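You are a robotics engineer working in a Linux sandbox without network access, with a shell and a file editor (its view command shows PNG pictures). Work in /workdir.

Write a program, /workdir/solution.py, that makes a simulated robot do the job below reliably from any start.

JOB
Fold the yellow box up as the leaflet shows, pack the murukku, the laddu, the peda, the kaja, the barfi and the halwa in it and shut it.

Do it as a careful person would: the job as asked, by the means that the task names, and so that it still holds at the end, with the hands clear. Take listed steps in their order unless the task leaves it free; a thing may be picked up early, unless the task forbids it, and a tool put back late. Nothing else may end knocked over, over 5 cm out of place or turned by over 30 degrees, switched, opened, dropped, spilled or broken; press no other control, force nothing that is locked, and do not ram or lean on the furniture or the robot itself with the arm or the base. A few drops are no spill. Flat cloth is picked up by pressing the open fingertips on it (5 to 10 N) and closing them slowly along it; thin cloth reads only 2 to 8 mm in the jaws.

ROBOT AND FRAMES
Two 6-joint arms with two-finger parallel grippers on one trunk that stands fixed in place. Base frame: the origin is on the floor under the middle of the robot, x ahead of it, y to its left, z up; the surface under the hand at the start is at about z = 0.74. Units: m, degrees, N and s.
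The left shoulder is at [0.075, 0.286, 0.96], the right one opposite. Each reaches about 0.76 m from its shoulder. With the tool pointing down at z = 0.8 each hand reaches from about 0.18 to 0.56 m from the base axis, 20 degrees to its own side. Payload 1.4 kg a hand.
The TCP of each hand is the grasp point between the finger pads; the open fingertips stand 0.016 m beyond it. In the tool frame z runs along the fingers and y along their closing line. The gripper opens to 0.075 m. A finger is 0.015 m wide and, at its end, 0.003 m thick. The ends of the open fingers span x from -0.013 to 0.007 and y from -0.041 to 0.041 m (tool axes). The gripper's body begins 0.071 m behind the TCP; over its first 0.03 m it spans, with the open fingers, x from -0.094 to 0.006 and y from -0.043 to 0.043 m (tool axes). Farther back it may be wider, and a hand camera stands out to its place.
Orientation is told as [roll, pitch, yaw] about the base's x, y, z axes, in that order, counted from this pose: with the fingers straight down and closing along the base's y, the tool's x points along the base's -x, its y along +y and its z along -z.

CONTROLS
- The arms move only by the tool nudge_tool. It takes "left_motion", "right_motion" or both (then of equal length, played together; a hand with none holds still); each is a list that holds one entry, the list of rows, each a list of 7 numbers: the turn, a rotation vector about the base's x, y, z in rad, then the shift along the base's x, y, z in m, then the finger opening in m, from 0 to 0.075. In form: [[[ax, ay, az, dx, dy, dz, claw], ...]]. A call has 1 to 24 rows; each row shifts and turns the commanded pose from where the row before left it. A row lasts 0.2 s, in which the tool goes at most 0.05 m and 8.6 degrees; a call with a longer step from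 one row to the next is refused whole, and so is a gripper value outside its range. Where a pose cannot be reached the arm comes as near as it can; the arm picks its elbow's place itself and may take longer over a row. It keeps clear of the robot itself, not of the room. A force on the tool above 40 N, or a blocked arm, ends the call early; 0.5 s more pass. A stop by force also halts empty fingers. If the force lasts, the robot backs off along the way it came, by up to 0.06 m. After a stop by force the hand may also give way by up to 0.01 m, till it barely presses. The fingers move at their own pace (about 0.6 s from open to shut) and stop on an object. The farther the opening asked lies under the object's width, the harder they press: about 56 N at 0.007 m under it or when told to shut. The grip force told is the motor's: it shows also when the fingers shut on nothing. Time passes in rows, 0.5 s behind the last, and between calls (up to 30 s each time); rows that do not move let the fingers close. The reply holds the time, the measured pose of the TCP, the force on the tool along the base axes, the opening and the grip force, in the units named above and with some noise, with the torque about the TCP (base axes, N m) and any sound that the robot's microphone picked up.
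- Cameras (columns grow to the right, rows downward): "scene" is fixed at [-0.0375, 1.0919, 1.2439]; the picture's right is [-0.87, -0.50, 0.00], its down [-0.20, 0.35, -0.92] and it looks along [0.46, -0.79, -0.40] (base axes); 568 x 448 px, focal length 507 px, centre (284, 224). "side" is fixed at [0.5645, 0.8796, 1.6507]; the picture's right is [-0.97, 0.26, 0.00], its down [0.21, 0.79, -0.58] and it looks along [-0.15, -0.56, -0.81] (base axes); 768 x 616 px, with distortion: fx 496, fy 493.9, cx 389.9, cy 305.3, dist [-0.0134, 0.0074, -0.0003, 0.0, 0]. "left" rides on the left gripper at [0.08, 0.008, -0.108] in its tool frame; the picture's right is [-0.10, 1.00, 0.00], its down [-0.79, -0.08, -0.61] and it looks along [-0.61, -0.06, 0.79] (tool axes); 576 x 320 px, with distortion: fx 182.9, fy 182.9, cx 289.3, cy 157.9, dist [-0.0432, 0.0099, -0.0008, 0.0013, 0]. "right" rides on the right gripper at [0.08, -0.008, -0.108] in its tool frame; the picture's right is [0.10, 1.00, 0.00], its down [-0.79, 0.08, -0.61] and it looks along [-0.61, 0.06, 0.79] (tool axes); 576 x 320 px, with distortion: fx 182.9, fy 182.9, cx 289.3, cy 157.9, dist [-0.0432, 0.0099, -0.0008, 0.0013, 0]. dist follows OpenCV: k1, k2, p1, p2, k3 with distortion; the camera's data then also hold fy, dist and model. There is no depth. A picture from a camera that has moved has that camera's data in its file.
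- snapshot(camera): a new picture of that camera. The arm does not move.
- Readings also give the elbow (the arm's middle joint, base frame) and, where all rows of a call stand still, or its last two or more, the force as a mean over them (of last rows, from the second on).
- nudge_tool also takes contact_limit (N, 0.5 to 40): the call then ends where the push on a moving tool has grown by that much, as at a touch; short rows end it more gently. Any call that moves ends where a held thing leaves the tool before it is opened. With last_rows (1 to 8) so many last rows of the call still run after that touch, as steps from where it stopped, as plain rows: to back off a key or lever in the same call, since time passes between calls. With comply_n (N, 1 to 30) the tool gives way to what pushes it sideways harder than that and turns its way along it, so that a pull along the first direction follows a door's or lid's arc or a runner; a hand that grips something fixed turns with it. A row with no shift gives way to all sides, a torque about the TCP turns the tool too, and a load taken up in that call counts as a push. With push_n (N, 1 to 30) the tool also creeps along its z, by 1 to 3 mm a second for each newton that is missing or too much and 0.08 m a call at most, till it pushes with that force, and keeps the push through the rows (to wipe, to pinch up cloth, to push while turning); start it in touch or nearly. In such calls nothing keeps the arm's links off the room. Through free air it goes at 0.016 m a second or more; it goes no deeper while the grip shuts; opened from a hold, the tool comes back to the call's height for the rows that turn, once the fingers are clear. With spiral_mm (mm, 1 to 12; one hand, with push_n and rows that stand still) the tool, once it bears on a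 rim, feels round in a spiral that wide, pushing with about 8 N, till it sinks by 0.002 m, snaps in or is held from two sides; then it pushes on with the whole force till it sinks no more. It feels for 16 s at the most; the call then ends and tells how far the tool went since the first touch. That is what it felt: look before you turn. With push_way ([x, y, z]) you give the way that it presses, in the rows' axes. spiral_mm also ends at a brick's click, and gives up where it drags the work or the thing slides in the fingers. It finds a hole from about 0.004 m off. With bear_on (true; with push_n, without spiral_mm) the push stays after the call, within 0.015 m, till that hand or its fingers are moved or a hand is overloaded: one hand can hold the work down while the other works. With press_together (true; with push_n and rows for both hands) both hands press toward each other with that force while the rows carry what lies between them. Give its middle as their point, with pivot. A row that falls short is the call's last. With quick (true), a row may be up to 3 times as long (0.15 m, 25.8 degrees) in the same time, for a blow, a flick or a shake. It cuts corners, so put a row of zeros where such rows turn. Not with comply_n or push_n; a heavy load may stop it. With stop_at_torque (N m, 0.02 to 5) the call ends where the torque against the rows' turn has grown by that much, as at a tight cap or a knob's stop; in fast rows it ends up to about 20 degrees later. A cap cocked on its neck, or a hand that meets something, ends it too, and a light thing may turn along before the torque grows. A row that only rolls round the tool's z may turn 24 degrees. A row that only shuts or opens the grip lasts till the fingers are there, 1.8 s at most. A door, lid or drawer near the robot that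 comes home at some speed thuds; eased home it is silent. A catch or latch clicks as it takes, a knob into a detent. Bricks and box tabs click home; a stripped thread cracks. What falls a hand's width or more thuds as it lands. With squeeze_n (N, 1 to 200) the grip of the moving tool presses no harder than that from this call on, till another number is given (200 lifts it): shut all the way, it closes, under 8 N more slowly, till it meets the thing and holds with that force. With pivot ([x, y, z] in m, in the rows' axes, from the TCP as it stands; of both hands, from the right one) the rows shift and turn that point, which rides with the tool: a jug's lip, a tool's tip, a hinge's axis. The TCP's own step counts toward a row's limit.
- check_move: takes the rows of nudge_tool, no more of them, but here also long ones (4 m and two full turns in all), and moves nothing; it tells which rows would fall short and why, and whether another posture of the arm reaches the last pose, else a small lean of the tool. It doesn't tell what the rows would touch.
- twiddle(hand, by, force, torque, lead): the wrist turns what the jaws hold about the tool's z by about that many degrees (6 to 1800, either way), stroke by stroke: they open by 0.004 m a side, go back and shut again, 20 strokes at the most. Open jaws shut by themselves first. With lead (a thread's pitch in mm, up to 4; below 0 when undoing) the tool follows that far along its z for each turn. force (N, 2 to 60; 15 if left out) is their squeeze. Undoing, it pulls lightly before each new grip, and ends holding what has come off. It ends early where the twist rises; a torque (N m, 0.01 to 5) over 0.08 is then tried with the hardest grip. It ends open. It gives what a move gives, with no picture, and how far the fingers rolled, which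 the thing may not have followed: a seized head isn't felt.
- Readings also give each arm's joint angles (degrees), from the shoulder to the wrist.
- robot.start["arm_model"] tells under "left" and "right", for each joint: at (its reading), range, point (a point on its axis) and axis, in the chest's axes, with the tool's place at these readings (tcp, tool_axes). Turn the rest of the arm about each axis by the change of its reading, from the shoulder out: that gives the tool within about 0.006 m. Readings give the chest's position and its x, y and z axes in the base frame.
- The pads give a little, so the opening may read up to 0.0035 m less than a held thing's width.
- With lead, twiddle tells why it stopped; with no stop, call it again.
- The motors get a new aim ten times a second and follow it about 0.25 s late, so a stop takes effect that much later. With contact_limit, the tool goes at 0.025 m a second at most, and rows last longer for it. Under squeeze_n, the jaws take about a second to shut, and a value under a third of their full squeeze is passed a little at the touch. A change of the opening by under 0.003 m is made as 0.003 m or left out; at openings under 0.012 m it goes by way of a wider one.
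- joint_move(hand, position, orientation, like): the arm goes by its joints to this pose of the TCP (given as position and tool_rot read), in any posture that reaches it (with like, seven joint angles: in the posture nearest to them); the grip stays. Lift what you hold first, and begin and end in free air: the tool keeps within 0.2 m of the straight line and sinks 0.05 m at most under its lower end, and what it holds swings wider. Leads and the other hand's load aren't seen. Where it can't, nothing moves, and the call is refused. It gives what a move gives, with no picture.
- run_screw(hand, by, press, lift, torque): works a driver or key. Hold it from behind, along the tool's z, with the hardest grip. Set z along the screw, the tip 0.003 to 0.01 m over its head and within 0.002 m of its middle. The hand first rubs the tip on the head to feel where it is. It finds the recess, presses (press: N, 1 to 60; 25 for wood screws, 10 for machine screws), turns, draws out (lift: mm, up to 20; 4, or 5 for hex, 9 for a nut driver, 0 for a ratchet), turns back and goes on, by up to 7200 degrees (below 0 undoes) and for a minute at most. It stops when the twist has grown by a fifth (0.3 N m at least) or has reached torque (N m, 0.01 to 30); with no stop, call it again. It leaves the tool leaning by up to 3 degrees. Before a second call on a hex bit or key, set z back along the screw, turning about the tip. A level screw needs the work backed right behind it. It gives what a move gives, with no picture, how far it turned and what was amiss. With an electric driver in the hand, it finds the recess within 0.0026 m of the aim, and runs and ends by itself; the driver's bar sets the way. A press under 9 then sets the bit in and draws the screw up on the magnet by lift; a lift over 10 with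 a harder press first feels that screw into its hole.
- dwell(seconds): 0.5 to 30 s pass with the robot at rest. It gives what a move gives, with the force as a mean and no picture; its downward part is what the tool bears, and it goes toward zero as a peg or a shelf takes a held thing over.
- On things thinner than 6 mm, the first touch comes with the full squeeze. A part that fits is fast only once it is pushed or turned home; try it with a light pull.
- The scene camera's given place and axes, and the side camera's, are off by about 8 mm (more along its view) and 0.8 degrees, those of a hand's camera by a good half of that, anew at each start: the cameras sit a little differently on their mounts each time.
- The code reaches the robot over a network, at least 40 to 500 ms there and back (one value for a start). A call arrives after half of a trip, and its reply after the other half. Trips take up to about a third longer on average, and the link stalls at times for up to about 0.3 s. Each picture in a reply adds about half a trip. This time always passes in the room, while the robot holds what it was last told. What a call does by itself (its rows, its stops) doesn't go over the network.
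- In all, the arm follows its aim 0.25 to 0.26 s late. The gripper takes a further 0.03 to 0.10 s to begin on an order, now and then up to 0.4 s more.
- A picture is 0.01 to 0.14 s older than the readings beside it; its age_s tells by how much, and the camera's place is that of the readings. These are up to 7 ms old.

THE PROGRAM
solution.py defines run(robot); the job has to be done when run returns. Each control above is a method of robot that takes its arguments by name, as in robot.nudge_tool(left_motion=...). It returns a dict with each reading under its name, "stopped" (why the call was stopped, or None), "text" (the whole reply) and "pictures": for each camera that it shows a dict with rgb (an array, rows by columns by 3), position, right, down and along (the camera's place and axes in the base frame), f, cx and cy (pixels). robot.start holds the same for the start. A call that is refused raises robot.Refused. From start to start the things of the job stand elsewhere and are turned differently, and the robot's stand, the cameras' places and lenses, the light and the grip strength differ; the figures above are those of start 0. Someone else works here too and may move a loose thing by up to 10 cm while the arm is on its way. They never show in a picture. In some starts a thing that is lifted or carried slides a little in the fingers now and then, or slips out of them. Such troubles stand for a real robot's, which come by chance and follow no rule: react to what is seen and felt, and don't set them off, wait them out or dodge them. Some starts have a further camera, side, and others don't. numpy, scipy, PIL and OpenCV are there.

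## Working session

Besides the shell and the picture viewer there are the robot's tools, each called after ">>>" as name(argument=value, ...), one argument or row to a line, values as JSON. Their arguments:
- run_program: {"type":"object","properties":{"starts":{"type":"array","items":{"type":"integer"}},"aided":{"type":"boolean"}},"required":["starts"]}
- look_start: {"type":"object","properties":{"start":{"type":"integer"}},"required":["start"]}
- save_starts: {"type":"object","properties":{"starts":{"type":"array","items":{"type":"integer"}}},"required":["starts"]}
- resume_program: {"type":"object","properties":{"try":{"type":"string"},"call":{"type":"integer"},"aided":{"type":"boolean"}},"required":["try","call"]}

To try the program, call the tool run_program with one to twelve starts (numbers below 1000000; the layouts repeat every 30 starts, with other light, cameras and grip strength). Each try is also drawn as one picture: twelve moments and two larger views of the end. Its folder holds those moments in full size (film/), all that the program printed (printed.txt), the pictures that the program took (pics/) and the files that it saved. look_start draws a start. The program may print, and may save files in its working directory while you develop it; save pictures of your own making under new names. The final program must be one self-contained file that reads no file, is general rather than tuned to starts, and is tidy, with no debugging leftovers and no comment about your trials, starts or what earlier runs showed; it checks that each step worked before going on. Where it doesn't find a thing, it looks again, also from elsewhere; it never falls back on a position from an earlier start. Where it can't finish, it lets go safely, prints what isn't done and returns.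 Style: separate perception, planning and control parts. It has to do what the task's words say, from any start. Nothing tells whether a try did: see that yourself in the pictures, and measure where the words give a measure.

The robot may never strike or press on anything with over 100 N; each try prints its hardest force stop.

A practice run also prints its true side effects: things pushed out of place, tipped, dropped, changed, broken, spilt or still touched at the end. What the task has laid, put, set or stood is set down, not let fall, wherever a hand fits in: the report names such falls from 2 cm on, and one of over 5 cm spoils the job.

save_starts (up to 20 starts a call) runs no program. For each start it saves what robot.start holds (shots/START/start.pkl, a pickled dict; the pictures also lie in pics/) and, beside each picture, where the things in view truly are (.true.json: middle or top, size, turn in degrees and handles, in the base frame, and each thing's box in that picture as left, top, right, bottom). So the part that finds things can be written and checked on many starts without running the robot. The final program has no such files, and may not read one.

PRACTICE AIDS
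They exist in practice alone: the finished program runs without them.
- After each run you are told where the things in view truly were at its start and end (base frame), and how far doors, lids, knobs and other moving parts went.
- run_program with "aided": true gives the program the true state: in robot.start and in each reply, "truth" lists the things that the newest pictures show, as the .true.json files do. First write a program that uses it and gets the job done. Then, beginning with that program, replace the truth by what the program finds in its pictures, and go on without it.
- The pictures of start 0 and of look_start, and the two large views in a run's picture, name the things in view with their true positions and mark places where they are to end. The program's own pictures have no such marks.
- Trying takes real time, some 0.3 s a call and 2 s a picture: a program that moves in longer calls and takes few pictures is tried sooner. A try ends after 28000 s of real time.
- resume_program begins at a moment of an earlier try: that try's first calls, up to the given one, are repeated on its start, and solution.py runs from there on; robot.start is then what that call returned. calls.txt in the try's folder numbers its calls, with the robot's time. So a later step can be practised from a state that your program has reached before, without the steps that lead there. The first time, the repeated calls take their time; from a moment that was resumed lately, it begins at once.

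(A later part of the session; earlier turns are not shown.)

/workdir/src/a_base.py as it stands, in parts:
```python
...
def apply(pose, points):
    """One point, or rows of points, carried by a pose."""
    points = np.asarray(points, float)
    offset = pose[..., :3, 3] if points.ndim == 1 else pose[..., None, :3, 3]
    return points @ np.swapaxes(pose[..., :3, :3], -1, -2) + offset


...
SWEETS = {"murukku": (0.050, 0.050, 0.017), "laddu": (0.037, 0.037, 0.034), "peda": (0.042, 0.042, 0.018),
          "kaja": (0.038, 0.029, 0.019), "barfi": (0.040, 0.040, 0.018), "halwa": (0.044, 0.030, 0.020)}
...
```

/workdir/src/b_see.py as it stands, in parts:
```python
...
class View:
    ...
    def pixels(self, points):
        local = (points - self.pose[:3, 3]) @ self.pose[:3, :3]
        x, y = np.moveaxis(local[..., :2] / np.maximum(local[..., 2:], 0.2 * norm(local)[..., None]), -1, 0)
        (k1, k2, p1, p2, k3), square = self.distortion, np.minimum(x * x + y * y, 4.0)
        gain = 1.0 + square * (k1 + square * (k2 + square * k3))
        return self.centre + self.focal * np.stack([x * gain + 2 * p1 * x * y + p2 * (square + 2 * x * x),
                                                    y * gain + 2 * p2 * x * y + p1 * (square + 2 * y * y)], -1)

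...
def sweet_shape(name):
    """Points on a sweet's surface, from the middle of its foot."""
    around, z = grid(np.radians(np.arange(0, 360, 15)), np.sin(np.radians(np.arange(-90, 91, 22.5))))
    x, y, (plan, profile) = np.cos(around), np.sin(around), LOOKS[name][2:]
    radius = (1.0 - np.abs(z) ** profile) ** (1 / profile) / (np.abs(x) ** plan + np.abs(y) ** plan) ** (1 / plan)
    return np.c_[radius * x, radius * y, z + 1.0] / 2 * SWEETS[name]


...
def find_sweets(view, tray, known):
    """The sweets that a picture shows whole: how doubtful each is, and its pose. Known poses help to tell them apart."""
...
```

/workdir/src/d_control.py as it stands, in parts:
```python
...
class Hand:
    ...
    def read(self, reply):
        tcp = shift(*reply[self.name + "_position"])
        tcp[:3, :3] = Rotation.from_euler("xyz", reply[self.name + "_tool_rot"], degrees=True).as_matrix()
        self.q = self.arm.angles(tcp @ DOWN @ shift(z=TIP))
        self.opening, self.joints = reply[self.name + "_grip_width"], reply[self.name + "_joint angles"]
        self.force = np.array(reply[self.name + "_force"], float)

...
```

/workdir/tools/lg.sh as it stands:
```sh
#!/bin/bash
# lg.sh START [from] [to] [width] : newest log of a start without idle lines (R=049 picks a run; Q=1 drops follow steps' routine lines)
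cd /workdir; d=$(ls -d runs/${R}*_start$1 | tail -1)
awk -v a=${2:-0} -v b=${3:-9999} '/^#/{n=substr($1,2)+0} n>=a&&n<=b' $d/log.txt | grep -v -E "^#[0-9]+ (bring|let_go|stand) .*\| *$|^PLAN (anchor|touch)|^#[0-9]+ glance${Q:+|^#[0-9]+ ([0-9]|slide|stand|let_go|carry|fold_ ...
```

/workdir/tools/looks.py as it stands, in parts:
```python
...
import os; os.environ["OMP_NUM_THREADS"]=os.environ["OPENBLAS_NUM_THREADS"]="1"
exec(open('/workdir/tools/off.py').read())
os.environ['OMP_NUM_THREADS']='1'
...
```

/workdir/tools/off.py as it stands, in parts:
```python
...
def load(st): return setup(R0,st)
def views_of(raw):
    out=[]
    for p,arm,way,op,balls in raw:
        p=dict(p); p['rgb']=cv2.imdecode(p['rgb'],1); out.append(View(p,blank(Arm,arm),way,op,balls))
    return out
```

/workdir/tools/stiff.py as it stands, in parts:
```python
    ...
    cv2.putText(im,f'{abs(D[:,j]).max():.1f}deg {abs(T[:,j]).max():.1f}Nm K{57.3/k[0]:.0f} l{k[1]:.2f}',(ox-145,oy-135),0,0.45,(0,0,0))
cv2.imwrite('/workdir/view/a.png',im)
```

```bash
cd /workdir && sed -n '/^def find_tray/,$p' src/b_see.py && sed -n '/^class View/,/^def /p' src/b_see.py && grep -n "SWEETS\b" -A8 src/a_base.py | head -30 && cat dev/devtools.py
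```

```text
def find_tray(views):
    """The tray's pose, or None if it isn't seen whole."""
    cells = table_cells(TABLE_Z + TRAY[2] - 0.002)
    for outline in patches(colour_share(views, "tray", cells) >= 0.5, 3)[:2]:
        centre, size, angle = cv2.minAreaRect(cells[outline[:, 1], outline[:, 0], :2].astype(np.float32))
        if np.abs(np.sort(size)[::-1] - TRAY[:2]).max() < 0.016:
            return shift(*centre, TABLE_Z) @ turn(Z, wrap(angle + 90.0 * (size[0] < size[1]), 180.0))
    return None


def find_leaflet(views, box):
    """The x and y at which the leaflet begins, to the left of the box, or None."""
    cells = table_cells(TABLE_Z)
    beside = apply(inverse(box.pose), cells)[..., 1] > 0.16
    for outline in patches(beside & (cells[..., 0] > 0.3) & (colour_share(views, "table", cells) < 0.3), 9)[:1]:
        x, y = cells[outline[:, 1], outline[:, 0], :2].T
        return x[y < y.min() + 0.2].min(), y.min()
    return None


@functools.cache
def sweet_shape(name):
    """Points on a sweet's surface, from the middle of its foot."""
    around, z = grid(np.radians(np.arange(0, 360, 15)), np.sin(np.radians(np.arange(-90, 91, 22.5))))
    x, y, (plan, profile) = np.cos(around), np.sin(around), LOOKS[name][2:]
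    radius = (1.0 - np.abs(z) ** profile) ** (1 / profile) / (np.abs(x) ** plan + np.abs(y) ** plan) ** (1 / plan)
    return np.c_[radius * x, radius * y, z + 1.0] / 2 * SWEETS[name]


def fit_sweet(view, name, outline):
    """The pose at which a sweet would best fill an outline, and by how many m the two shapes differ."""
    ways = turn(Z, np.arange(0.0, 360.0, 15.0))[:, :2, 0].T
    middle = TRAY_Z + SWEETS[name][2] / 2
    centre = (outline.min(0) + outline.max(0)) / 2
    poses = shift(*view.point(centre, middle)[:2], TRAY_Z) @ turn(Z, np.arange(-90.0, 90.0, 3.0))
    misses = (outline @ ways).max(0) - (view.pixels(apply(poses, sweet_shape(name))) @ ways).max(1)
    offsets = misses @ ways.T / 12
    misses -= offsets @ ways
    misfits = np.hypot(misses.std(1), 0.4 * misses.mean(1))
    place = view.point(centre + offsets[misfits.argmin()], middle)
    return placed(poses[misfits.argmin()], [*place[:2], TRAY_Z]), misfits.min() * norm(place - view.pose[:3, 3]) / view.focal[0]


def find_sweets(view, tray, known):
    """The sweets that a picture shows whole: how doubtful each is, and its pose. Known poses help to tell them apart."""
    inner = cv2.erode(view.seen, np.ones((3, 3), np.uint8))
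    mask = cv2.morphologyEx(view.coloured("brown", "cream", "white", "red"), cv2.MORPH_CLOSE, np.ones((3, 3), np.uint8))
    fits = []
    for outline in patches(mask, 7):
        place = view.point(outline.mean(0), TRAY_Z)
        if inner[outline[:, 1], outline[:, 0]].all() and norm(place - view.pose[:3, 3]) < 0.5 and place[1] > tray[1, 3] - 0.17:
            inside = cv2.erode(cv2.fillPoly(np.zeros_like(mask), [outline], 1), np.ones((5, 5), np.uint8))
            tint = np.median(view.tint[inside > 0], 0)
            for name, look in LOOKS.items():
                pose, misfit = fit_sweet(view, name, outline)
                strayed = min(norm((pose - known.get(name, pose))[:3, 3]) / 0.03, 1.5)
                fits.append((norm([misfit / 0.0015, strayed, *(tint - look[:2]) / (0.04 + 0.12 * np.abs(look[:2]))]), pose))
    doubts = np.minimum(np.reshape([doubt for doubt, _ in fits], (-1, len(LOOKS))), 4.0)
    return {list(LOOKS)[k]: fits[patch * len(LOOKS) + k] for patch, k in zip(*linear_sum_assignment(doubts)) if doubts[patch, k] < 4.0}


class View:
    """A picture of a hand's camera. Balls (x, y, z, radius) cover what the other arm hides."""

    def __init__(self, picture, arm, way, opening, balls):
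        self.arm, self.way = arm, way
        self.q = arm.angles(told_pose(picture) @ inverse(arm.eye))
        self.focal, self.centre = np.array([picture["f"], picture["fy"]]), np.array([picture["cx"], picture["cy"]]) - 0.5
        self.distortion = np.array(picture["dist"], float)
        self.wobble = np.zeros(6)
        self.settle()
        red, green, blue = cv2.split(cv2.GaussianBlur(np.asarray(picture["rgb"], np.float32), (0, 0), 0.8) + 4.0)
        self.tint = np.log(np.dstack([red / green, blue / green]))
        self.seen = self.unhidden(opening, balls)
        self.tint -= self.cast()
        self.chroma = red - blue
        self.yellow = np.where(self.tint[..., 1] < -0.48, 1.0, -1.0) * self.seen
        disc = cv2.getStructuringElement(cv2.MORPH_ELLIPSE, (9, 9))
        self.grooves = cv2.morphologyEx(np.log(np.maximum(self.chroma, 4.0)), cv2.MORPH_BLACKHAT, disc)
        self.grooves *= cv2.morphologyEx(self.yellow, cv2.MORPH_CLOSE, disc) > 0.0

    def camera(self, errors, wobble):
        return self.arm.camera(self.q, self.way, errors) @ shift(*wobble[:3]) @ turn_by(wobble[3:])

    def settle(self):
        self.pose = self.camera(self.arm.errors, self.wobble)

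    def cast(self):
        """The picture's colour cast, judged by the table top."""
        cells = table_cells(TABLE_Z)[:130:3, 40:-40:3]
        cells = cells[self.sample(self.seen, cells) > 0.0]
        casts = np.transpose([self.sample(self.tint[..., k], cells) for k in range(2)]) - TINTS[0][1:]
        casts = casts[norm(casts) < 0.22]
        return np.median(casts, 0) if len(casts) > 60 else 0.0

    def unhidden(self, opening, balls):
        mask = np.ones(self.tint.shape[:2], np.uint8)
        finger = np.array([(0.004, 0, 0.002), (-0.01, 0, 0.002), (0.006, 0.022, -0.076), (0.006, 0, -0.076), (-0.09, 0, -0.071),
                           (-0.09, 0.02, -0.076)]) + opening / 2 * Y
        palm = np.transpose(grid((0.006, -0.05), (-0.046, 0.046), (-0.073, -0.136)))
        for part in (finger, finger * [1, -1, 1], palm):
            cv2.fillConvexPoly(mask, cv2.convexHull(self.pixels(apply(self.arm.pose(self.q, self.way), part)).astype(np.int32)), 0)
        for ball in balls[apply(inverse(self.pose), balls[:, :3])[:, 2] > 0.02]:
            rim = ball[:3] + (ball[3] + 0.008) * unit(np.transpose(grid(*[(-1, 0, 1)] * 3)))
            cv2.fillConvexPoly(mask, cv2.convexHull(self.pixels(rim).astype(np.int32)), 0)
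        return cv2.erode(mask, np.ones((13, 13), np.uint8), borderValue=0).astype(np.float32)

    def pixels(self, points):
        local = (points - self.pose[:3, 3]) @ self.pose[:3, :3]
        x, y = np.moveaxis(local[..., :2] / np.maximum(local[..., 2:], 0.2 * norm(local)[..., None]), -1, 0)
        (k1, k2, p1, p2, k3), square = self.distortion, np.minimum(x * x + y * y, 4.0)
        gain = 1.0 + square * (k1 + square * (k2 + square * k3))
        return self.centre + self.focal * np.stack([x * gain + 2 * p1 * x * y + p2 * (square + 2 * x * x),
                                                    y * gain + 2 * p2 * x * y + p1 * (square + 2 * y * y)], -1)

    def point(self, pixel, height):
        """What a pixel shows if it lies at that height."""
        flat = cv2.undistortPoints(((pixel - self.centre) / self.focal).reshape(1, 1, 2), np.eye(3), self.distortion)
        ray = self.pose[:3, :3] @ np.r_[flat.ravel(), 1.0]
        return self.pose[:3, 3] + ray * (height - self.pose[2, 3]) / min(ray[2], -1e-3)

    def sample(self, image, points, order=0):
        return map_coordinates(image, np.moveaxis(self.pixels(points)[..., ::-1], -1, 0), order=order)

    def labels(self):
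        return cdist(self.tint.reshape(-1, 2), [tint[1:] for tint in TINTS]).argmin(1).reshape(self.seen.shape)

    def coloured(self, *colours):
        return np.array([tint[0] in colours for tint in TINTS], np.uint8)[self.labels] * (self.seen > 0.0)

    def cover(self, box):
        """The pixels that the box would cover."""
        mask = np.zeros_like(self.seen)
        for name in Box.PANELS:
            cv2.fillPoly(mask, [(8 * self.pixels(box.corners(name))).astype(np.int32)], 1.0, shift=3)
        return mask

    def outlines(self, box, chosen):
        """Edge samples on the panels' near faces, their ways out, a pixel's step across them, and which face upward."""
        points, outward, normals = box.edges(chosen)
        rays = points - self.pose[:3, 3]
        across = unit(cross(rays, cross(outward, normals)))
        across *= (np.sign((across * outward).sum(-1)) * norm(rays) / self.focal[0])[..., None]
        rims = (outward[..., 2] > 0.6) & box.rims()[chosen]
        return points - CARD / 2 * np.sign((normals * rays).sum(-1))[..., None] * normals, points, outward, across, rims


def evidence(view, box, chosen, slack):
320:SWEETS = {"murukku": (0.050, 0.050, 0.017), "laddu": (0.037, 0.037, 0.034), "peda": (0.042, 0.042, 0.018),
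321-          "kaja": (0.038, 0.029, 0.019), "barfi": (0.040, 0.040, 0.018), "halwa": (0.044, 0.030, 0.020)}
322-ROUND = ("murukku", "laddu", "peda")
323-TRAY = np.array([0.28, 0.20, 0.014])
324-TRAY_Z = TABLE_Z + 0.004    # the tray's floor
325-
326-
import pickle, sys, time, os, traceback
np.set_printoptions(precision=1, suppress=True, linewidth=220, legacy='1.25')
KEY = {n: ''.join(w[0] for w in n.split()) for n in Box.PANELS}
def fmt(v, d=0): return ','.join(f'{x:.{d}f}'.replace('-0', '0') if abs(x) < .5 and d == 0 else f'{x:.{d}f}' for x in v)
def xyw(P): return np.array([P[0, 3] * 1000, P[1, 3] * 1000, bearing(*P[:2, 0])])
class Spy:
    """wraps the robot: remembers truth, logs"""
    def __init__(s, robot):
        s.r = robot; s.start = robot.start; s.Refused = robot.Refused; s.T = {}; s.now = {}; s.n = 0; s.note(robot.start); s.out = open('log.txt', 'w'); s.last = robot.start; s.shown = {}; s.t0 = time.time()
    def note(s, r, keep=False):
        if 'truth' in r: s.now = (s.now if keep else {}) | {t['name'].replace('yellow box ', '').replace('lid wing', 'wing').replace('lid flap', 'tuck flap'): t for t in r['truth']}; s.T.update(s.now)
    def say(s, *a): print(*a, file=s.out, flush=True)
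    def __getattr__(s, name):
        def call(**kw):
            r = getattr(s.r, name)(**kw); s.n += 1; s.note(r, name == 'snapshot')
            if 't' in r: s.last = r
            return r
        return call
    def pose(s):
        b = s.now.get('yellow box')
        if b: return shift(*b['centre'][:2], TABLE_Z) @ turn(Z, b['yaw'] + 90.0)
        f, k = s.now.get('left side'), s.now.get('right side')
        if f and k: f, k = np.array(f['pivot']), np.array(k['pivot']); return shift(*(f + k)[:2] / 2, TABLE_Z) @ turn(Z, bearing(*(f - k)[:2]) - 90)
    def angles(s):
        b = s.now.get('yellow box'); items = {}
        if b: items['box'] = f"{b['centre'][0]*1000:.0f},{b['centre'][1]*1000:.0f},{b['yaw']+90:.0f}" + (f" t{b['tilt']}" if b['tilt'] else '')
        for n, t in sorted(s.now.items()):
            if 'now' in t: items[n] = f"{KEY.get(n, n)}={round(t['now'])}"
        out = [v for k, v in items.items() if s.shown.get(k, v[:v.find('=')] + '=0') != v]; s.shown.update(items)
        return '| ' + ' '.join(out)
class DevRig(Rig):
    tag = ''; job = None
    def play(s, rest=1, squeeze=FIRM):
        moving = [h for h in s.hands if h.rows]; tag = s.tag or sys._getframe(1).f_code.co_name; s.tag = ''
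        try: heard = Rig.play(s, rest, squeeze)
        except Failure as e: s.robot.say(f'#{s.robot.n} STOP {tag}', str(e)[:200], s.robot.angles()); raise
        I = inverse(s.job.frame); txt = ''
        for h in moving:
            a, b = I @ h.goal(), I @ h.pose()
            txt += f" {h.name[0]} {fmt(a[:3,3]*1000)} e {fmt((b-a)[:3,3]*1000)} F {fmt(I[:3,:3]@h.force)}" + (f" g{h.opening*1000:.0f}" if h.opening > .001 else '')
        s.robot.say(f"#{s.robot.n} {tag}{txt}", s.robot.angles(), heard)
        return heard
    def view(s, hand, reply=None):
        reply = reply or s.robot.snapshot(camera=hand.name); v = Rig.view(s, hand, reply); p = dict(reply['pictures'][hand.name]); p['rgb'] = cv2.imencode('.png', p['rgb'])[1]
        v.raw = (p, copy.copy(hand.arm), hand.way, hand.opening, s.other(hand).postures().true); return v
class DevJob(Job):
    gauge = frame = np.eye(4); trust = False
    def dump(s, kind, views, *more):
        pickle.dump(([v.raw for v in views], s.rig.robot.now, s.truth(), s.gauge, *more), open(f'{kind}{s.rig.robot.n:04d}.pkl', 'wb'))
    def truth(s):
        P = s.rig.robot.pose(); now = s.rig.robot.now
        return (None if P is None else s.gauge @ P), {n: now[n]['now'] for n in Box.PANELS if n in now and 'now' in now[n]}
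    def take_views(s, targets, wish):
        s.seen = Job.take_views(s, targets, wish); return s.seen
    def survey(s):
        Job.survey(s); spy = s.rig.robot; s.frame = s.box.pose
        if 'yellow box' in spy.T:
            spy.now = dict(spy.T); s.gauge = s.box.pose @ inverse(spy.pose()); t = spy.T.get('pink tray')
            spy.say('LOOK box', fmt(xyw(s.box.pose)), 'gauge', fmt(xyw(s.box.pose) - xyw(spy.pose()), 1), 'tray', fmt(xyw(s.tray)), t and fmt((s.tray[:2, 3] - apply(s.gauge, t['centre'])[:2]) * 1000))
        s.save()
    def judge(s, views, found):
        spy = s.rig.robot; P, A = s.truth(); s.dump('look', views, (s.box.pose, s.box.angles), s.doubts); wide, due, shown = find_box.log
        txt = f"#{spy.n} LOOK {'wide ' * wide}{shown.sum():.0f}/{due.sum():.0f}"
        if found:
            e = np.zeros(3) if P is None else xyw(inverse(P) @ found.pose); doubted = [n for d in s.doubts for n in d]
            txt += f" {fmt(xyw(found.pose))} e {fmt(e)} " + ' '.join(f"{KEY[n]}={a:.0f}" + (f"({a - A[n]:+.0f})" if n in A else '') for n, a in found.angles.items() if n in doubted or abs(a - A.get(n, a)) > 4 and n not in FRONT[1:])
            if not s.trust and (norm(e[:2]) > 6 or abs(e[2]) > 3 or any(abs(found.angles[n] - A[n]) > (14 if n in FRONT[1:] or 'wing' in n or 'tuck' in n else 8) for n in A)):
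                txt += ' WRONG'; found = Box(found.pose if P is None else P, found.angles | A)
            s.frame = found.pose
        elif not s.trust and P is not None: txt += ' NONE'; found = Box(P, s.box.angles | A); s.frame = P
        spy.say(txt); return found
    def judge_glance(s, views):
        P, A = s.truth(); s.dump('glance', views, (s.box.pose, s.box.angles))
        s.rig.robot.say(f"#{s.rig.robot.n} {'glance' if s.wary else 'ALARM'}", fmt(box_has_moved.log), '' if P is None else 'true ' + fmt(xyw(inverse(P) @ s.box.pose)))
    def judge_sweets(s, found):
        T = s.rig.robot.now; txt = ''
        if len(found) != 1: s.dump('sweets', s.seen, s.tray, s.sweets())
        for n, (d, p) in found.items():
            txt += f" {n[:3]} {d:.1f}"
            if n in T: txt += f" e {fmt((p[:2, 3] - apply(s.gauge, T[n]['centre'])[:2]) * 1000)}" + ('' if n in ROUND else f",{wrap(bearing(*p[:2, 0]) - T[n]['yaw'], 90 if n == 'barfi' else 180):.0f}")
        s.rig.robot.say(f"#{s.rig.robot.n} SWEETS" + txt)
    def look(s):
        Job.look(s); s.save()
    def attempt(s, act):
        def wrapped():
            try: act()
            except Failure as e: s.rig.robot.say(f'#{s.rig.robot.n} FAIL', str(e)[:120]); raise
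        return Job.attempt(s, wrapped)
    def save(s):
        hands = [{k: v for k, v in h.__dict__.items() if k != 'arm'} | {'arm': h.arm.__dict__} for h in s.rig.hands]
        job = {k: v for k, v in s.__dict__.items() if k not in ('rig', 'planner', 'box', 'seen')}
        pickle.dump((s.rig.robot.n, hands, job, (s.box.pose, s.box.angles), [b.__dict__ for b in s.planner.fixed], s.rig.robot.T), open(f'state{s.rig.robot.n}.pkl', 'wb'))
import copyreg
copyreg.pickle(Arm, lambda a: (dict, (a.__dict__,)))
Arm.__copy__ = lambda a: dict(a.__dict__)
def blank(cls, d): o = cls.__new__(cls); o.__dict__.update(d); return o
def setup(robot, state=None, cls=DevJob):
    global note
    spy = Spy(robot); note = lambda *a: a[0] != 'look' and spy.say('PLAN', *a)
    if not state: rig = DevRig(spy); job = cls(rig)
    else:
        spy.n, hands, fields, box, fixed, T = pickle.load(open('/workdir/runs/' + state, 'rb')); spy.T = T | spy.T
        rig = blank(DevRig, {'robot': spy, 'hands': [blank(Hand, h | {'variety': 0.0, 'arm': blank(Arm, h['arm'])}) for h in hands]})
        job = cls(rig); job.__dict__.update(fields); job.box = Box(*box); job.planner.furnish(job.tray); job.planner.fixed = [blank(Block, b) for b in fixed]
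    rig.job = job; return job, rig
def whole(robot, state=None, trust=False, upto=99, cls=DevJob, most=1500):
    job, rig = setup(robot, state, cls); job.trust = trust; spy = rig.robot
    for task, act, goal in ([('find', job.survey, None)] * (not state) + job.steps()[:upto]):
        try: job.achieve(act, goal); spy.say(f"#{spy.n} DONE {task} t={spy.last['t']:.0f} real={time.time() - spy.t0:.0f} cpu={time.process_time():.0f}")
        except Failure as e: spy.say('GAVE UP', task, e); print('GAVE UP', task, e); rig.retreat(); break
        except Exception: spy.say('CRASH', traceback.format_exc()[-700:]); print('CRASH', task); return job
        if spy.n > most: break
    with contextlib.suppress(Failure): rig.bring({h: h.parked() for h in rig.hands}, job.planner.blocks(job.box))
    return job
```

```bash
cd /workdir && sed -n '/^TUCK/,/^class Planner/p' src/c_steps.py && sed -n '/    def pack/,$p' src/c_steps.py; R=064 tools/lg.sh 9 450 458 200;  R=064 tools/lg.sh 9 649 663 250
```

```text
TUCK = np.array([(48, 49, 25, 1.0, 0.0, 0.0), (58, 54, 25, 1.0, 0.0, 0.0), (67, 64, 25, 1.0, 0.0, 1.0), (68, 90, 25, 1.0, 2.5, 1.0),
                 (69, 116, 25, 1.0, 4.5, 1.0), (73, 116, 25, 1.0, 4.0, 4.0), (77, 112, 23, 0.95, 3.0, 5.0),
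                 (81, 104, 12, 0.35, 1.5, 5.5), (87, 45, 2, 0.0, 0.0, 6.0), (90, 0, 5, -0.1, 0.0, 7.0)])
SLOTS = np.array([(u, v) for u in (-0.028, 0.042) for v in (-0.054, 0.0, 0.054)])   # places for sweets in the box


def sprung(angle):
    """The angle to which a hinge springs back from a fold."""
    return 0.6 * (angle - 12.0)


def rocking(box, name, along):
    """Shut fingers that stand on the table lift a flat side's edge with one corner and turn the other one, below it, to it."""
    side = side_of(name)
    axes = box.pose @ leaning(np.array([0.0, 17.0, 17.0]), -side * np.array([1.0, 1.0, 4.0]), -side * np.array([8.0, 8.0, -6.0]))
    return placed(axes, apply(box.frame(name, 0.0), [0.0555, -side * along, -CARD / 2]) + bulge(axes, -Z) * Z)


def side_stroke(box, name, axes, first, last):
    """Shut fingers press against a side's free edge and take it from one angle to another."""
    angles = np.arange(first, last + 0.5)
    flap, depth = box.frame(name, angles), np.interp(first, (4, 17, 45, 60), (0.003, 0.015, 0.015, 0.009))
    points = (apply(flap, [0.0515, 0.0, -CARD / 2]) + (inverse(box.pose) @ axes)[..., 0, 3:] * box.pose[:3, 0]
              - depth * np.where(angles[:, None] < 90, Z, flap[:, :3, 0]))
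    inward = np.interp(angles, (10, 25, 50, 80, 100), (13.0, 10.5, 4.0, 2.0, 0.5))
    ways = flap[:, :3, 2] * np.minimum(1.0, (angles - first) / (12 + 0.6 * first))[:, None]
    poses = placed(axes, points + 0.004 * box.frame(name, 0.0)[:3, 0] + bulge(axes, -Z) * Z)
    return Stroke(poses, ways, -inward[:, None] * flap[:, :3, 0], 0.0 * angles)


def ear_stroke(box, name, axes, last):
    """Shut fingers sweep an ear round, low down at first."""
    angles = np.r_[np.arange(box.angles[name] - 16.0, last - 2.0, 4.0), last]
    flap = box.frame(name, angles)
    ways, heights = flap[:, :3, 2], np.interp(angles, (5, 100), (0.009, 0.026)) * np.sign(flap[0, 2, 1])
    points = (flap @ shift(np.interp(angles, (40, 90), (0.053, 0.044)), heights, -CARD / 2))[:, :3, 3]
    poses = placed(axes, points - np.maximum(bulge(axes, ways), bulge(axes, ways, 0.022)) * ways * [1, 1, 0])
    return Stroke(poses, ways, 0.0 * ways, 0.0 * angles)


def front_stroke(box, axes, keys, depth):
    """The far finger takes the inner wall's free edge along.

    Each key holds the angles of the front wall, the wall top and the inner wall, the force along the card,
    the shares of the push that go across the card and straight down, and the opening.
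    """
    totals = np.array(keys)[:, :3].sum(1)
    angles = np.arange(totals[0], totals[-1] + 0.5)
    *folds, inward, normal, down, grips = (np.interp(angles, totals, column) for column in zip(*keys))
    flap = box.folded(dict(zip(FRONT, folds))).frame("inner wall")
    across = (inverse(box.pose) @ axes)[..., 1, 3:]
    points = (apply(flap, [0.05, 0.0, -CARD / 2]) + 0.003 * (np.abs(across) > 0.036) * flap[:, :3, 0] + across * box.pose[:3, 1]
              - depth * np.where(angles[:, None] < 90, Z, flap[:, :3, 0])
              - (grips / 2 + np.interp(angles, (170, 190), (0.004, 0.0)))[:, None] * box.pose[:3, 0])
    return Stroke(placed(axes, points + bulge(axes, -Z) * Z), normal[:, None] * flap[:, :3, 2] - down[:, None] * Z,
                  -inward[:, None] * flap[:, :3, 0], grips)


def front_keys(box):
    """The keys of the front wall's whole way from where it stands."""
    wall, top, inner = (box.angles[name] for name in FRONT)
    flat = wall + top + inner < 60.0
    keys = [(wall, top, inner, 7 * flat, 0, 0, 0), (wall + 20, top + 7, inner + 7, 4 * flat, 1, 0, 0)]
    return keys + [key for key in ROLL if sum(key[:3]) > sum(keys[1][:3]) + 5.0 and key[1] > min(top, 80.0)]


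def lid_course(box, totals):
    """How the back wall and the lid share these angles when they are first lifted."""
    lid = np.interp(totals, (30.0, 101.0, 140.0), (7.0, 10.0, 49.0))
    return box.folded({"back wall": totals - lid, "lid": lid})


def lid_stroke(box, axes, side, totals):
    """Shut fingers that reach under a wing take the lid through these angles."""
    lid = lid_course(box, totals).frame("lid")
    poses = placed(axes, apply(lid, [0.085, 0.135 * side, -0.008]) + 0.033 * axes[..., :3, 2])
    return Stroke(poses, lid[:, :3, 2], np.zeros((len(totals), 3)), 0.0 * totals)


def bites(box, name, spots, slants, last):
    """Paths on which wide jaws take a flap of the lid askew, shut on it, twist it and let it go, and their costs."""
    first, rest = box.angles[name], sprung(last)
    paths, costs, pinches = [], [], pinch_poses([(0.016, t) for t in spots], 180.0 + slants)
    pinches = pinches[pinches[:, 0, 0] + pinches[:, 0, 2] < -0.1]     # the fingers' slanted edges stay off the lid
    ends, askew = np.r_[1.0, np.zeros(10), 1.0], np.r_[np.ones(3), np.zeros(9)]
    for skew in np.unique(np.maximum(np.array([25.0, 35.0, 45.0, 55.0]) - first, 0.0)):
        angles = np.r_[[first + skew] * 3, np.linspace(first + skew, last, 5), (last + rest) / 2, [rest] * 3]
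        depth = 0.043 * (np.cos(np.radians(skew)) - 1.0)
        aside = (0.043 * np.sin(np.radians(skew)) + (0.016 + depth) * np.tan(np.radians(skew))) / 2
        paths.append(box.frame(name, angles) @ shift(depth * askew + 0.032 * ends, 0.0, -aside * askew) @ pinches[:, None] @ shift(z=-0.018 * ends))
        costs.append((skew / 70.0) ** 2 + 0.5 * (1.0 + pinches[:, 0, 2]))
    return np.concatenate(paths), np.concatenate(costs)


def wing_stroke(box, side, first, last):
    """Shut fingers press a wing in and go down with the lid, their lean changing from the first to the last.

    Gives the stroke and the box as it goes.
    """
    wing, inward = ("left" if side > 0 else "right") + " wing", -side * box.pose[:3, 1]
    totals = np.linspace(box.angles["back wall"] + box.angles["lid"], 160.0, 16)[[0, 0, 0, *range(16)]]
    shares = [(totals[0], box.angles["lid"])] + [key for key in ((95.0, 33.0), (131.0, 41.0), (181.0, 90.0)) if key[0] > totals[0] + 10.0]
    lid = np.interp(totals, *zip(*shares))
    course = box.folded({"back wall": totals - lid, "lid": lid, "left wing": 100.0, "right wing": 100.0})
    drive = (-np.outer(np.interp(totals, (57.0, 95.0, 131.0), (0.0, 1.2, 1.4)), Z)
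             - np.outer(np.interp(totals, (57.0, 85.0, 131.0), (0.0, 0.35, 0.1)), box.pose[:3, 0]))
    share = np.r_[0.0, 0.0, 0.5, np.ones(16)]
    axes = box.pose @ leaning(first + (last - first) * np.interp(totals, (57.0, 130.0), (0.0, 1.0)),
                              -side * np.interp(totals, (50.0, 85.0, 130.0), (8.0, 17.0, 22.0)))
    flap = course.frame(wing, box.angles[wing] * (1.0 - share) + 100.0 * share)
    points = (apply(flap, [0.043, -side * 0.105, -CARD / 2]) - np.r_[0.022, [0.004] * 18][:, None] * inward
              - 0.019 * np.where(share[:, None] > 0.0, flap[:, :3, 0], course.frame("lid")[:, :3, 2]))
    return Stroke(placed(axes, points), share[:, None] * inward, drive, 0.0 * share), course


def tuck_stroke(box, ahead, left, yaw, across):
    """The near finger pushes the tuck flap in; then the hand turns upright, so that the far one pushes the lid down."""
    lid, tuck, reach, lean, push, press = TUCK.T
    flap = box.folded({"back wall": 90.0, "lid": lid, "tuck flap": tuck}).frame("tuck flap")
    axes = box.pose @ leaning(ahead * lean, left, yaw)
    points = (flap @ shift(reach / 1000, across, -CARD / 2))[..., :3, 3] - 0.018 * np.sign(yaw)[..., None] * axes[..., :3, 1]
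    return Stroke(placed(axes, points), None, np.outer(push, box.pose[:3, 0]) - np.outer(press, Z), np.full(len(lid), 0.036))


def sweet_blocks(sweets, without=()):
    return [Block(pose, np.multiply(SWEETS[name], [-0.45, -0.45, 0.0]), np.multiply(SWEETS[name], [0.45, 0.45, 1.0]))
            for name, pose in sweets.items() if name not in without]


def free_spots(packed):
    """The places in the box that the packed sweets leave free, moved aside where one of them lies in the way."""
    taken = np.reshape([pose[:2, 3] for pose in packed.values()], (-1, 2))
    spots = np.delete(SLOTS, linear_sum_assignment(cdist(taken, SLOTS))[1], 0)
    for _ in range(30):
        apart = spots[:, None] - np.r_[spots, taken]
        spots = spots + 0.4 * (unit(apart) * np.maximum(0.052 - norm(apart), 0.0)[..., None]).sum(1)
        spots = np.clip(spots, (-0.04, -0.06), (0.046, 0.06))
    return np.c_[spots, np.full(len(spots), CARD)]


def transfers(hand, name, pose, spots, blocks):
    """Options to take a sweet to one of the spots, with the number of the spot for each."""
    length, width, height = SWEETS[name]
    radial, *onward = (bearing(*(point[:2] - hand.arm.points[0, :2])) for point in [pose[:3, 3], *spots])
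    own = bearing(*pose[:2, 0])
    heading, ahead, left = grid(radial + np.arange(-60, 61, 20) if name in ROUND else own + np.arange(0, 360, 90),
                                (0, 12, 22, 30, 37, 44, 51), (-30, -20, -10, 0, 10, 20, 30))
    axes = turn(Z, heading) @ leaning(ahead, left)
    depths = np.minimum((height / 2 - 0.003 - bulge(axes, -Z) - (width / 2 + 0.004) * np.abs(axes[:, 2, 1:2])) / -axes[:, 2, 2:3], 0.01)
    grasps = placed(axes, apply(pose, [0.0, 0.0, height / 2]) + depths * axes[:, :3, 2])
    costs = ahead / 150 + np.abs(left) / 15 + 1.5 * (name == "kaja") * (np.abs(wrap(heading - own, 180.0)) > 45.0)
    takes = Options(hand, shift(z=np.array([0.08, 0.03, 0.0])) @ grasps[:, None], costs, blocks, min(length + 0.026, WIDE), keep=24)
    take, spot, spin = (column.astype(int) for column in grid(range(24), range(len(spots)), range(-60, 61, 20)))
    take, spot, spin = (column[take < len(takes.scores)] for column in (take, spot, spin))
    moves = shift(*spots[spot].T) @ turn(Z, np.array(onward)[spot] - radial + spin) @ shift(*-pose[:3, 3])
    puts = Options(hand, moves[:, None] @ takes.paths[take], np.abs(spin) / 400 - takes.scores[take], blocks, length + 0.01, keep=len(take))
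    puts.paths = np.concatenate([takes.paths[take[puts.numbers]], puts.paths], 1)
    return puts, spot[puts.numbers]


def correction(name, planned, found):
    """The small move from a sweet's planned pose to where a close look has found it."""
    if found is not None:
        spin = 0.0 if name in ROUND else wrap(turn_between(planned, found[1])[2], 90.0 if name == "barfi" else 180.0)
        if norm((found[1] - planned)[:3, 3]) < 0.012 and abs(spin) < 25.0:
            return placed(turn(Z, spin / 2) @ planned, found[1][:3, 3]) @ inverse(planned)
    raise Failure(f"the {name} is not where it was")


def first_plan(poses, planning):
    """The first of these poses of the box for which a plan is found, and that plan."""
    for pose in poses:
        with contextlib.suppress(Failure):
            return pose, planning(pose)
    raise Failure("the hands have no room, wherever the box lies")


class Planner:
    def pack(self, box, loose, packed):
        """Share the free spots out among the loose sweets and give the plan for the first of them."""
        waiting, sweets = [name for name in SWEETS if name in loose], loose | {name: box.pose @ pose for name, pose in packed.items()}
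        spots = apply(box.pose, free_spots(packed))
        scores, plans = np.full((len(waiting), len(spots)), -100.0), {}
        for (k, name), hand in itertools.product(enumerate(waiting), self.hands):
            options, numbers = transfers(hand, name, sweets[name], spots, self.fixed + panel_blocks(box) + sweet_blocks(sweets, waiting[:k + 1]))
            for spot, best in zip(*np.unique(numbers, return_index=True)):
                if options.scores[best] > scores[k, spot]:
                    scores[k, spot], plans[k, spot] = options.scores[best], {hand: options.paths[best]}
        spot = linear_sum_assignment(scores, maximize=True)[1][0]
        note('pack', waiting[0], spot, scores[linear_sum_assignment(scores, maximize=True)])  # DEV
        if (0, spot) not in plans:
            raise Failure("no hand has room to pack the " + waiting[0])
        return plans[0, spot]

    def lower_lid(self, box):
        first, last = grid((12, 20, 28, 36), (4, 12, 20))
        options = []
        for hand in self.hands:
            stroke, course = wing_stroke(box, hand.side, first[:, None], last[:, None])
            blocks = self.blocks(course, (hand.name + " wing", hand.name + " side", "lid"))
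            options.append(Options(hand, stroke.poses, 1.0 + stroke.poses[:, :, 2, 2].mean(1), blocks, 0.0, stroke.forces + 6.0 * stroke.ways))
        return best_pair([options], "lower the lid")

    def tuck_in(self, box):
        """One hand stands behind the box as a stop while the other tucks the flap in."""
        ahead, left, yaw, across = (column[:, None] for column in grid((25, 32), (-12, 0, 12), (-90, 90), (-0.04, 0.0, 0.04)))
        stroke = tuck_stroke(box, ahead, left, yaw, across)
        costs = (np.abs(left) / 60 + 3.0 * np.abs(across) + (32 - ahead) / 70)[:, 0]
        back = box.pose[:3, 0]
        axes = box.pose @ leaning(*grid((0, 8, 16), (-25, -12, 0, 12, 25), (-60, -30, 0, 30, 60)))
        stops = placed(axes, apply(box.pose, [0.089, 0.0, 0.03]) + np.maximum(bulge(axes, -back), bulge(axes, -back, 0.024)) * back)
        stops = np.stack([shift(*(0.012 * back)) @ stops, stops], 1)
        return best_pair([(Options(worker, stroke.poses, costs, self.blocks(), stroke.grips, stroke.forces),
                           Options(helper, stops, 1.0 + axes[:, 2, 2], self.blocks())) for worker, helper in self.pairs], "tuck the flap in")


#450 put r 43,2,9 e -2,-1,-1 F 1,0,0 g35
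#451 put r 43,2,90 e -2,2,2 F 0,0,-1 g47
PLAN pack peda 1 [1.9 1.5 1.5 1.3]
#453 SWEETS ped 0.4 e 2,1
#454 pick r 113,-175,9 e 0,-2,-3 F -1,-1,3
#455 pick r 113,-175,89 e 1,0,0 F 0,0,-1
#457 FAIL the peda is not in the fingers
#458 retreat l -67,290,207 e 2,2,-2 F 0,-1,1 r -26,35,144 e -2,1,1 F 0,0,-1
#649 tuck_in l -62,0,61 e 10,-1,6 F -4,0,9 g40 r 99,0,30 e 3,3,1 F 1,2,0 | 325,140,-1 l=87 rbe=90 tf=100 
#651 STOP tuck_in the move was stopped: stopped in row 4 (left hand): the held thing left the tool; the commanded pose is now the measured one | 326,140,-1 bw=90 lbe=90 l=91 tf=90
#651 FAIL the move was stopped: stopped in row 4 (left hand): the held thing left the tool; the commanded pose is now the measured
#653 STOP retreat the move was stopped: row 6 (row 6: the arm would meet the other arm; short by 0.003 m and 0.0 degrees) | 317,140,-1
#655 STOP retreat the move was stopped: row 1 (row 1: the arm would meet the other arm; short by 0.003 m and 0.0 degrees) | iw=86 l=92 tf=87 wt=95
#657 STOP retreat the move was stopped: row 1 (row 1: the arm would meet the other arm; short by 0.02 m and 2.0 degrees) | bw=89 rw=88
#659 bring r -31,-520,210 e 7,-1,1 F 1,0,1 | iw=85 lw=88 rs=90 
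#660 bring l -15,52,152 e -4,-3,-41 F 0,0,-1 | 344,194,30 ls=90 tf=88 wt=94 
#663 LOOK 450/556 355,193,30 e 0,-1,1 bw=86 l=93(+1) tf=65(-22) WRONG
#663 DONE shut the lid t=1389 real=730 cpu=73
```

```bash
cd /workdir && cat tools/off.py && grep -n "^LOOKS" -B12 -A4 src/b_see.py | head -50 && cat > /tmp/s.py <<'E'
exec(open('/workdir/tools/off.py').read())
ims=[]
for n in (435,466,512,576):
    raw,now,tr,gauge,tray,known=pickle.load(open(f'/workdir/runs/064_start9/sweets{n:04d}.pkl','rb'))
    print(n,{k:np.round(now[k]['centre'],3).tolist() for k in SWEETS if k in now})
    row=[]
    for r,v in zip(raw,views_of(raw)):
        im=cv2.imdecode(r[0]['rgb'],1)[...,::-1].copy()
        for name,(d,p) in find_sweets(v,tray,known).items():
            px=v.pixels(apply(p,sweet_shape(name))).astype(np.int32)
            cv2.polylines(im,[cv2.convexHull(px)],True,(0,255,0),1); cv2.putText(im,f'{name[:3]}{d:.1f}',tuple(int(x) for x in px.mean(0)+[8,-8]),0,.4,(255,255,255))
        row.append(im)
    ims.append(np.hstack(row))
cv2.imwrite('/workdir/view/a.png',np.vstack(ims[1:]))
E
python3 /tmp/s.py
```

```text
exec(open('/workdir/tools/src.py').read()); exec(open('/workdir/dev/devtools.py').read())
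os.chdir('/tmp')
class R0: start={}; Refused=Exception
def load(st): return setup(R0,st)
def views_of(raw):
    out=[]
    for p,arm,way,op,balls in raw:
        p=dict(p); p['rgb']=cv2.imdecode(p['rgb'],1); out.append(View(p,blank(Arm,arm),way,op,balls))
    return out
1-# ======================================================================== perception
2-
3-# Colours as log(red / green) and log(blue / green).
4-TINTS = [("table", -0.09, -0.11), ("tray", 0.28, -0.02), ("tray", 0.42, 0.0), ("white", 0.0, -0.05), ("cream", 0.09, -0.29),
5-         ("red", 0.78, -0.25), ("brown", 0.31, -0.62), ("brown", 0.34, -0.88), ("brown", 0.44, -0.7),
6-         ("card", 0.14, -0.72), ("card", 0.19, -0.92), ("card", 0.25, -1.2)]
7-# For each sweet: its colour, and how square it is from above and from the side (2 is round).
8:LOOKS = {"murukku": (0.31, -0.64, 2, 2), "laddu": (0.33, -0.9, 2, 2), "peda": (0.09, -0.3, 2, 3),
9-         "kaja": (0.39, -0.6, 3, 5), "barfi": (0.02, -0.1, 8, 12), "halwa": (0.82, -0.33, 8, 6)}
10-CELL = 0.004                    # width of the cells into which the table top is divided
11-STAND_EDGE = (0.16, 0.84)       # x and z of the lower front edge of the robot's stand
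12-WOBBLE = np.array([0.0007] * 3 + [0.17] * 3)    # how far a camera may be off its calibrated pose
435 {'murukku': [0.35, -0.092, 0.753], 'laddu': [0.348, -0.182, 0.761], 'peda': [0.436, -0.094, 0.753], 'kaja': [0.434, -0.184, 0.753], 'barfi': [0.522, -0.095, 0.753], 'halwa': [0.52, -0.185, 0.754]}
466 {'murukku': [0.297, 0.038, 0.752], 'laddu': [0.372, 0.091, 0.76], 'peda': [0.384, -0.127, 0.753], 'kaja': [0.434, -0.184, 0.753], 'barfi': [0.522, -0.095, 0.753], 'halwa': [0.52, -0.185, 0.754]}
512 {'murukku': [0.298, 0.042, 0.752], 'laddu': [0.371, 0.096, 0.76], 'peda': [0.297, 0.148, 0.752], 'kaja': [0.364, 0.042, 0.752], 'barfi': [0.303, 0.091, 0.752], 'halwa': [0.367, 0.148, 0.753]}
576 {'murukku': [0.314, 0.053, 0.752], 'laddu': [0.369, 0.077, 0.761], 'peda': [0.28, 0.178, 0.752], 'kaja': [0.361, 0.043, 0.752], 'barfi': [0.29, 0.106, 0.752], 'halwa': [0.357, 0.171, 0.753]}
```

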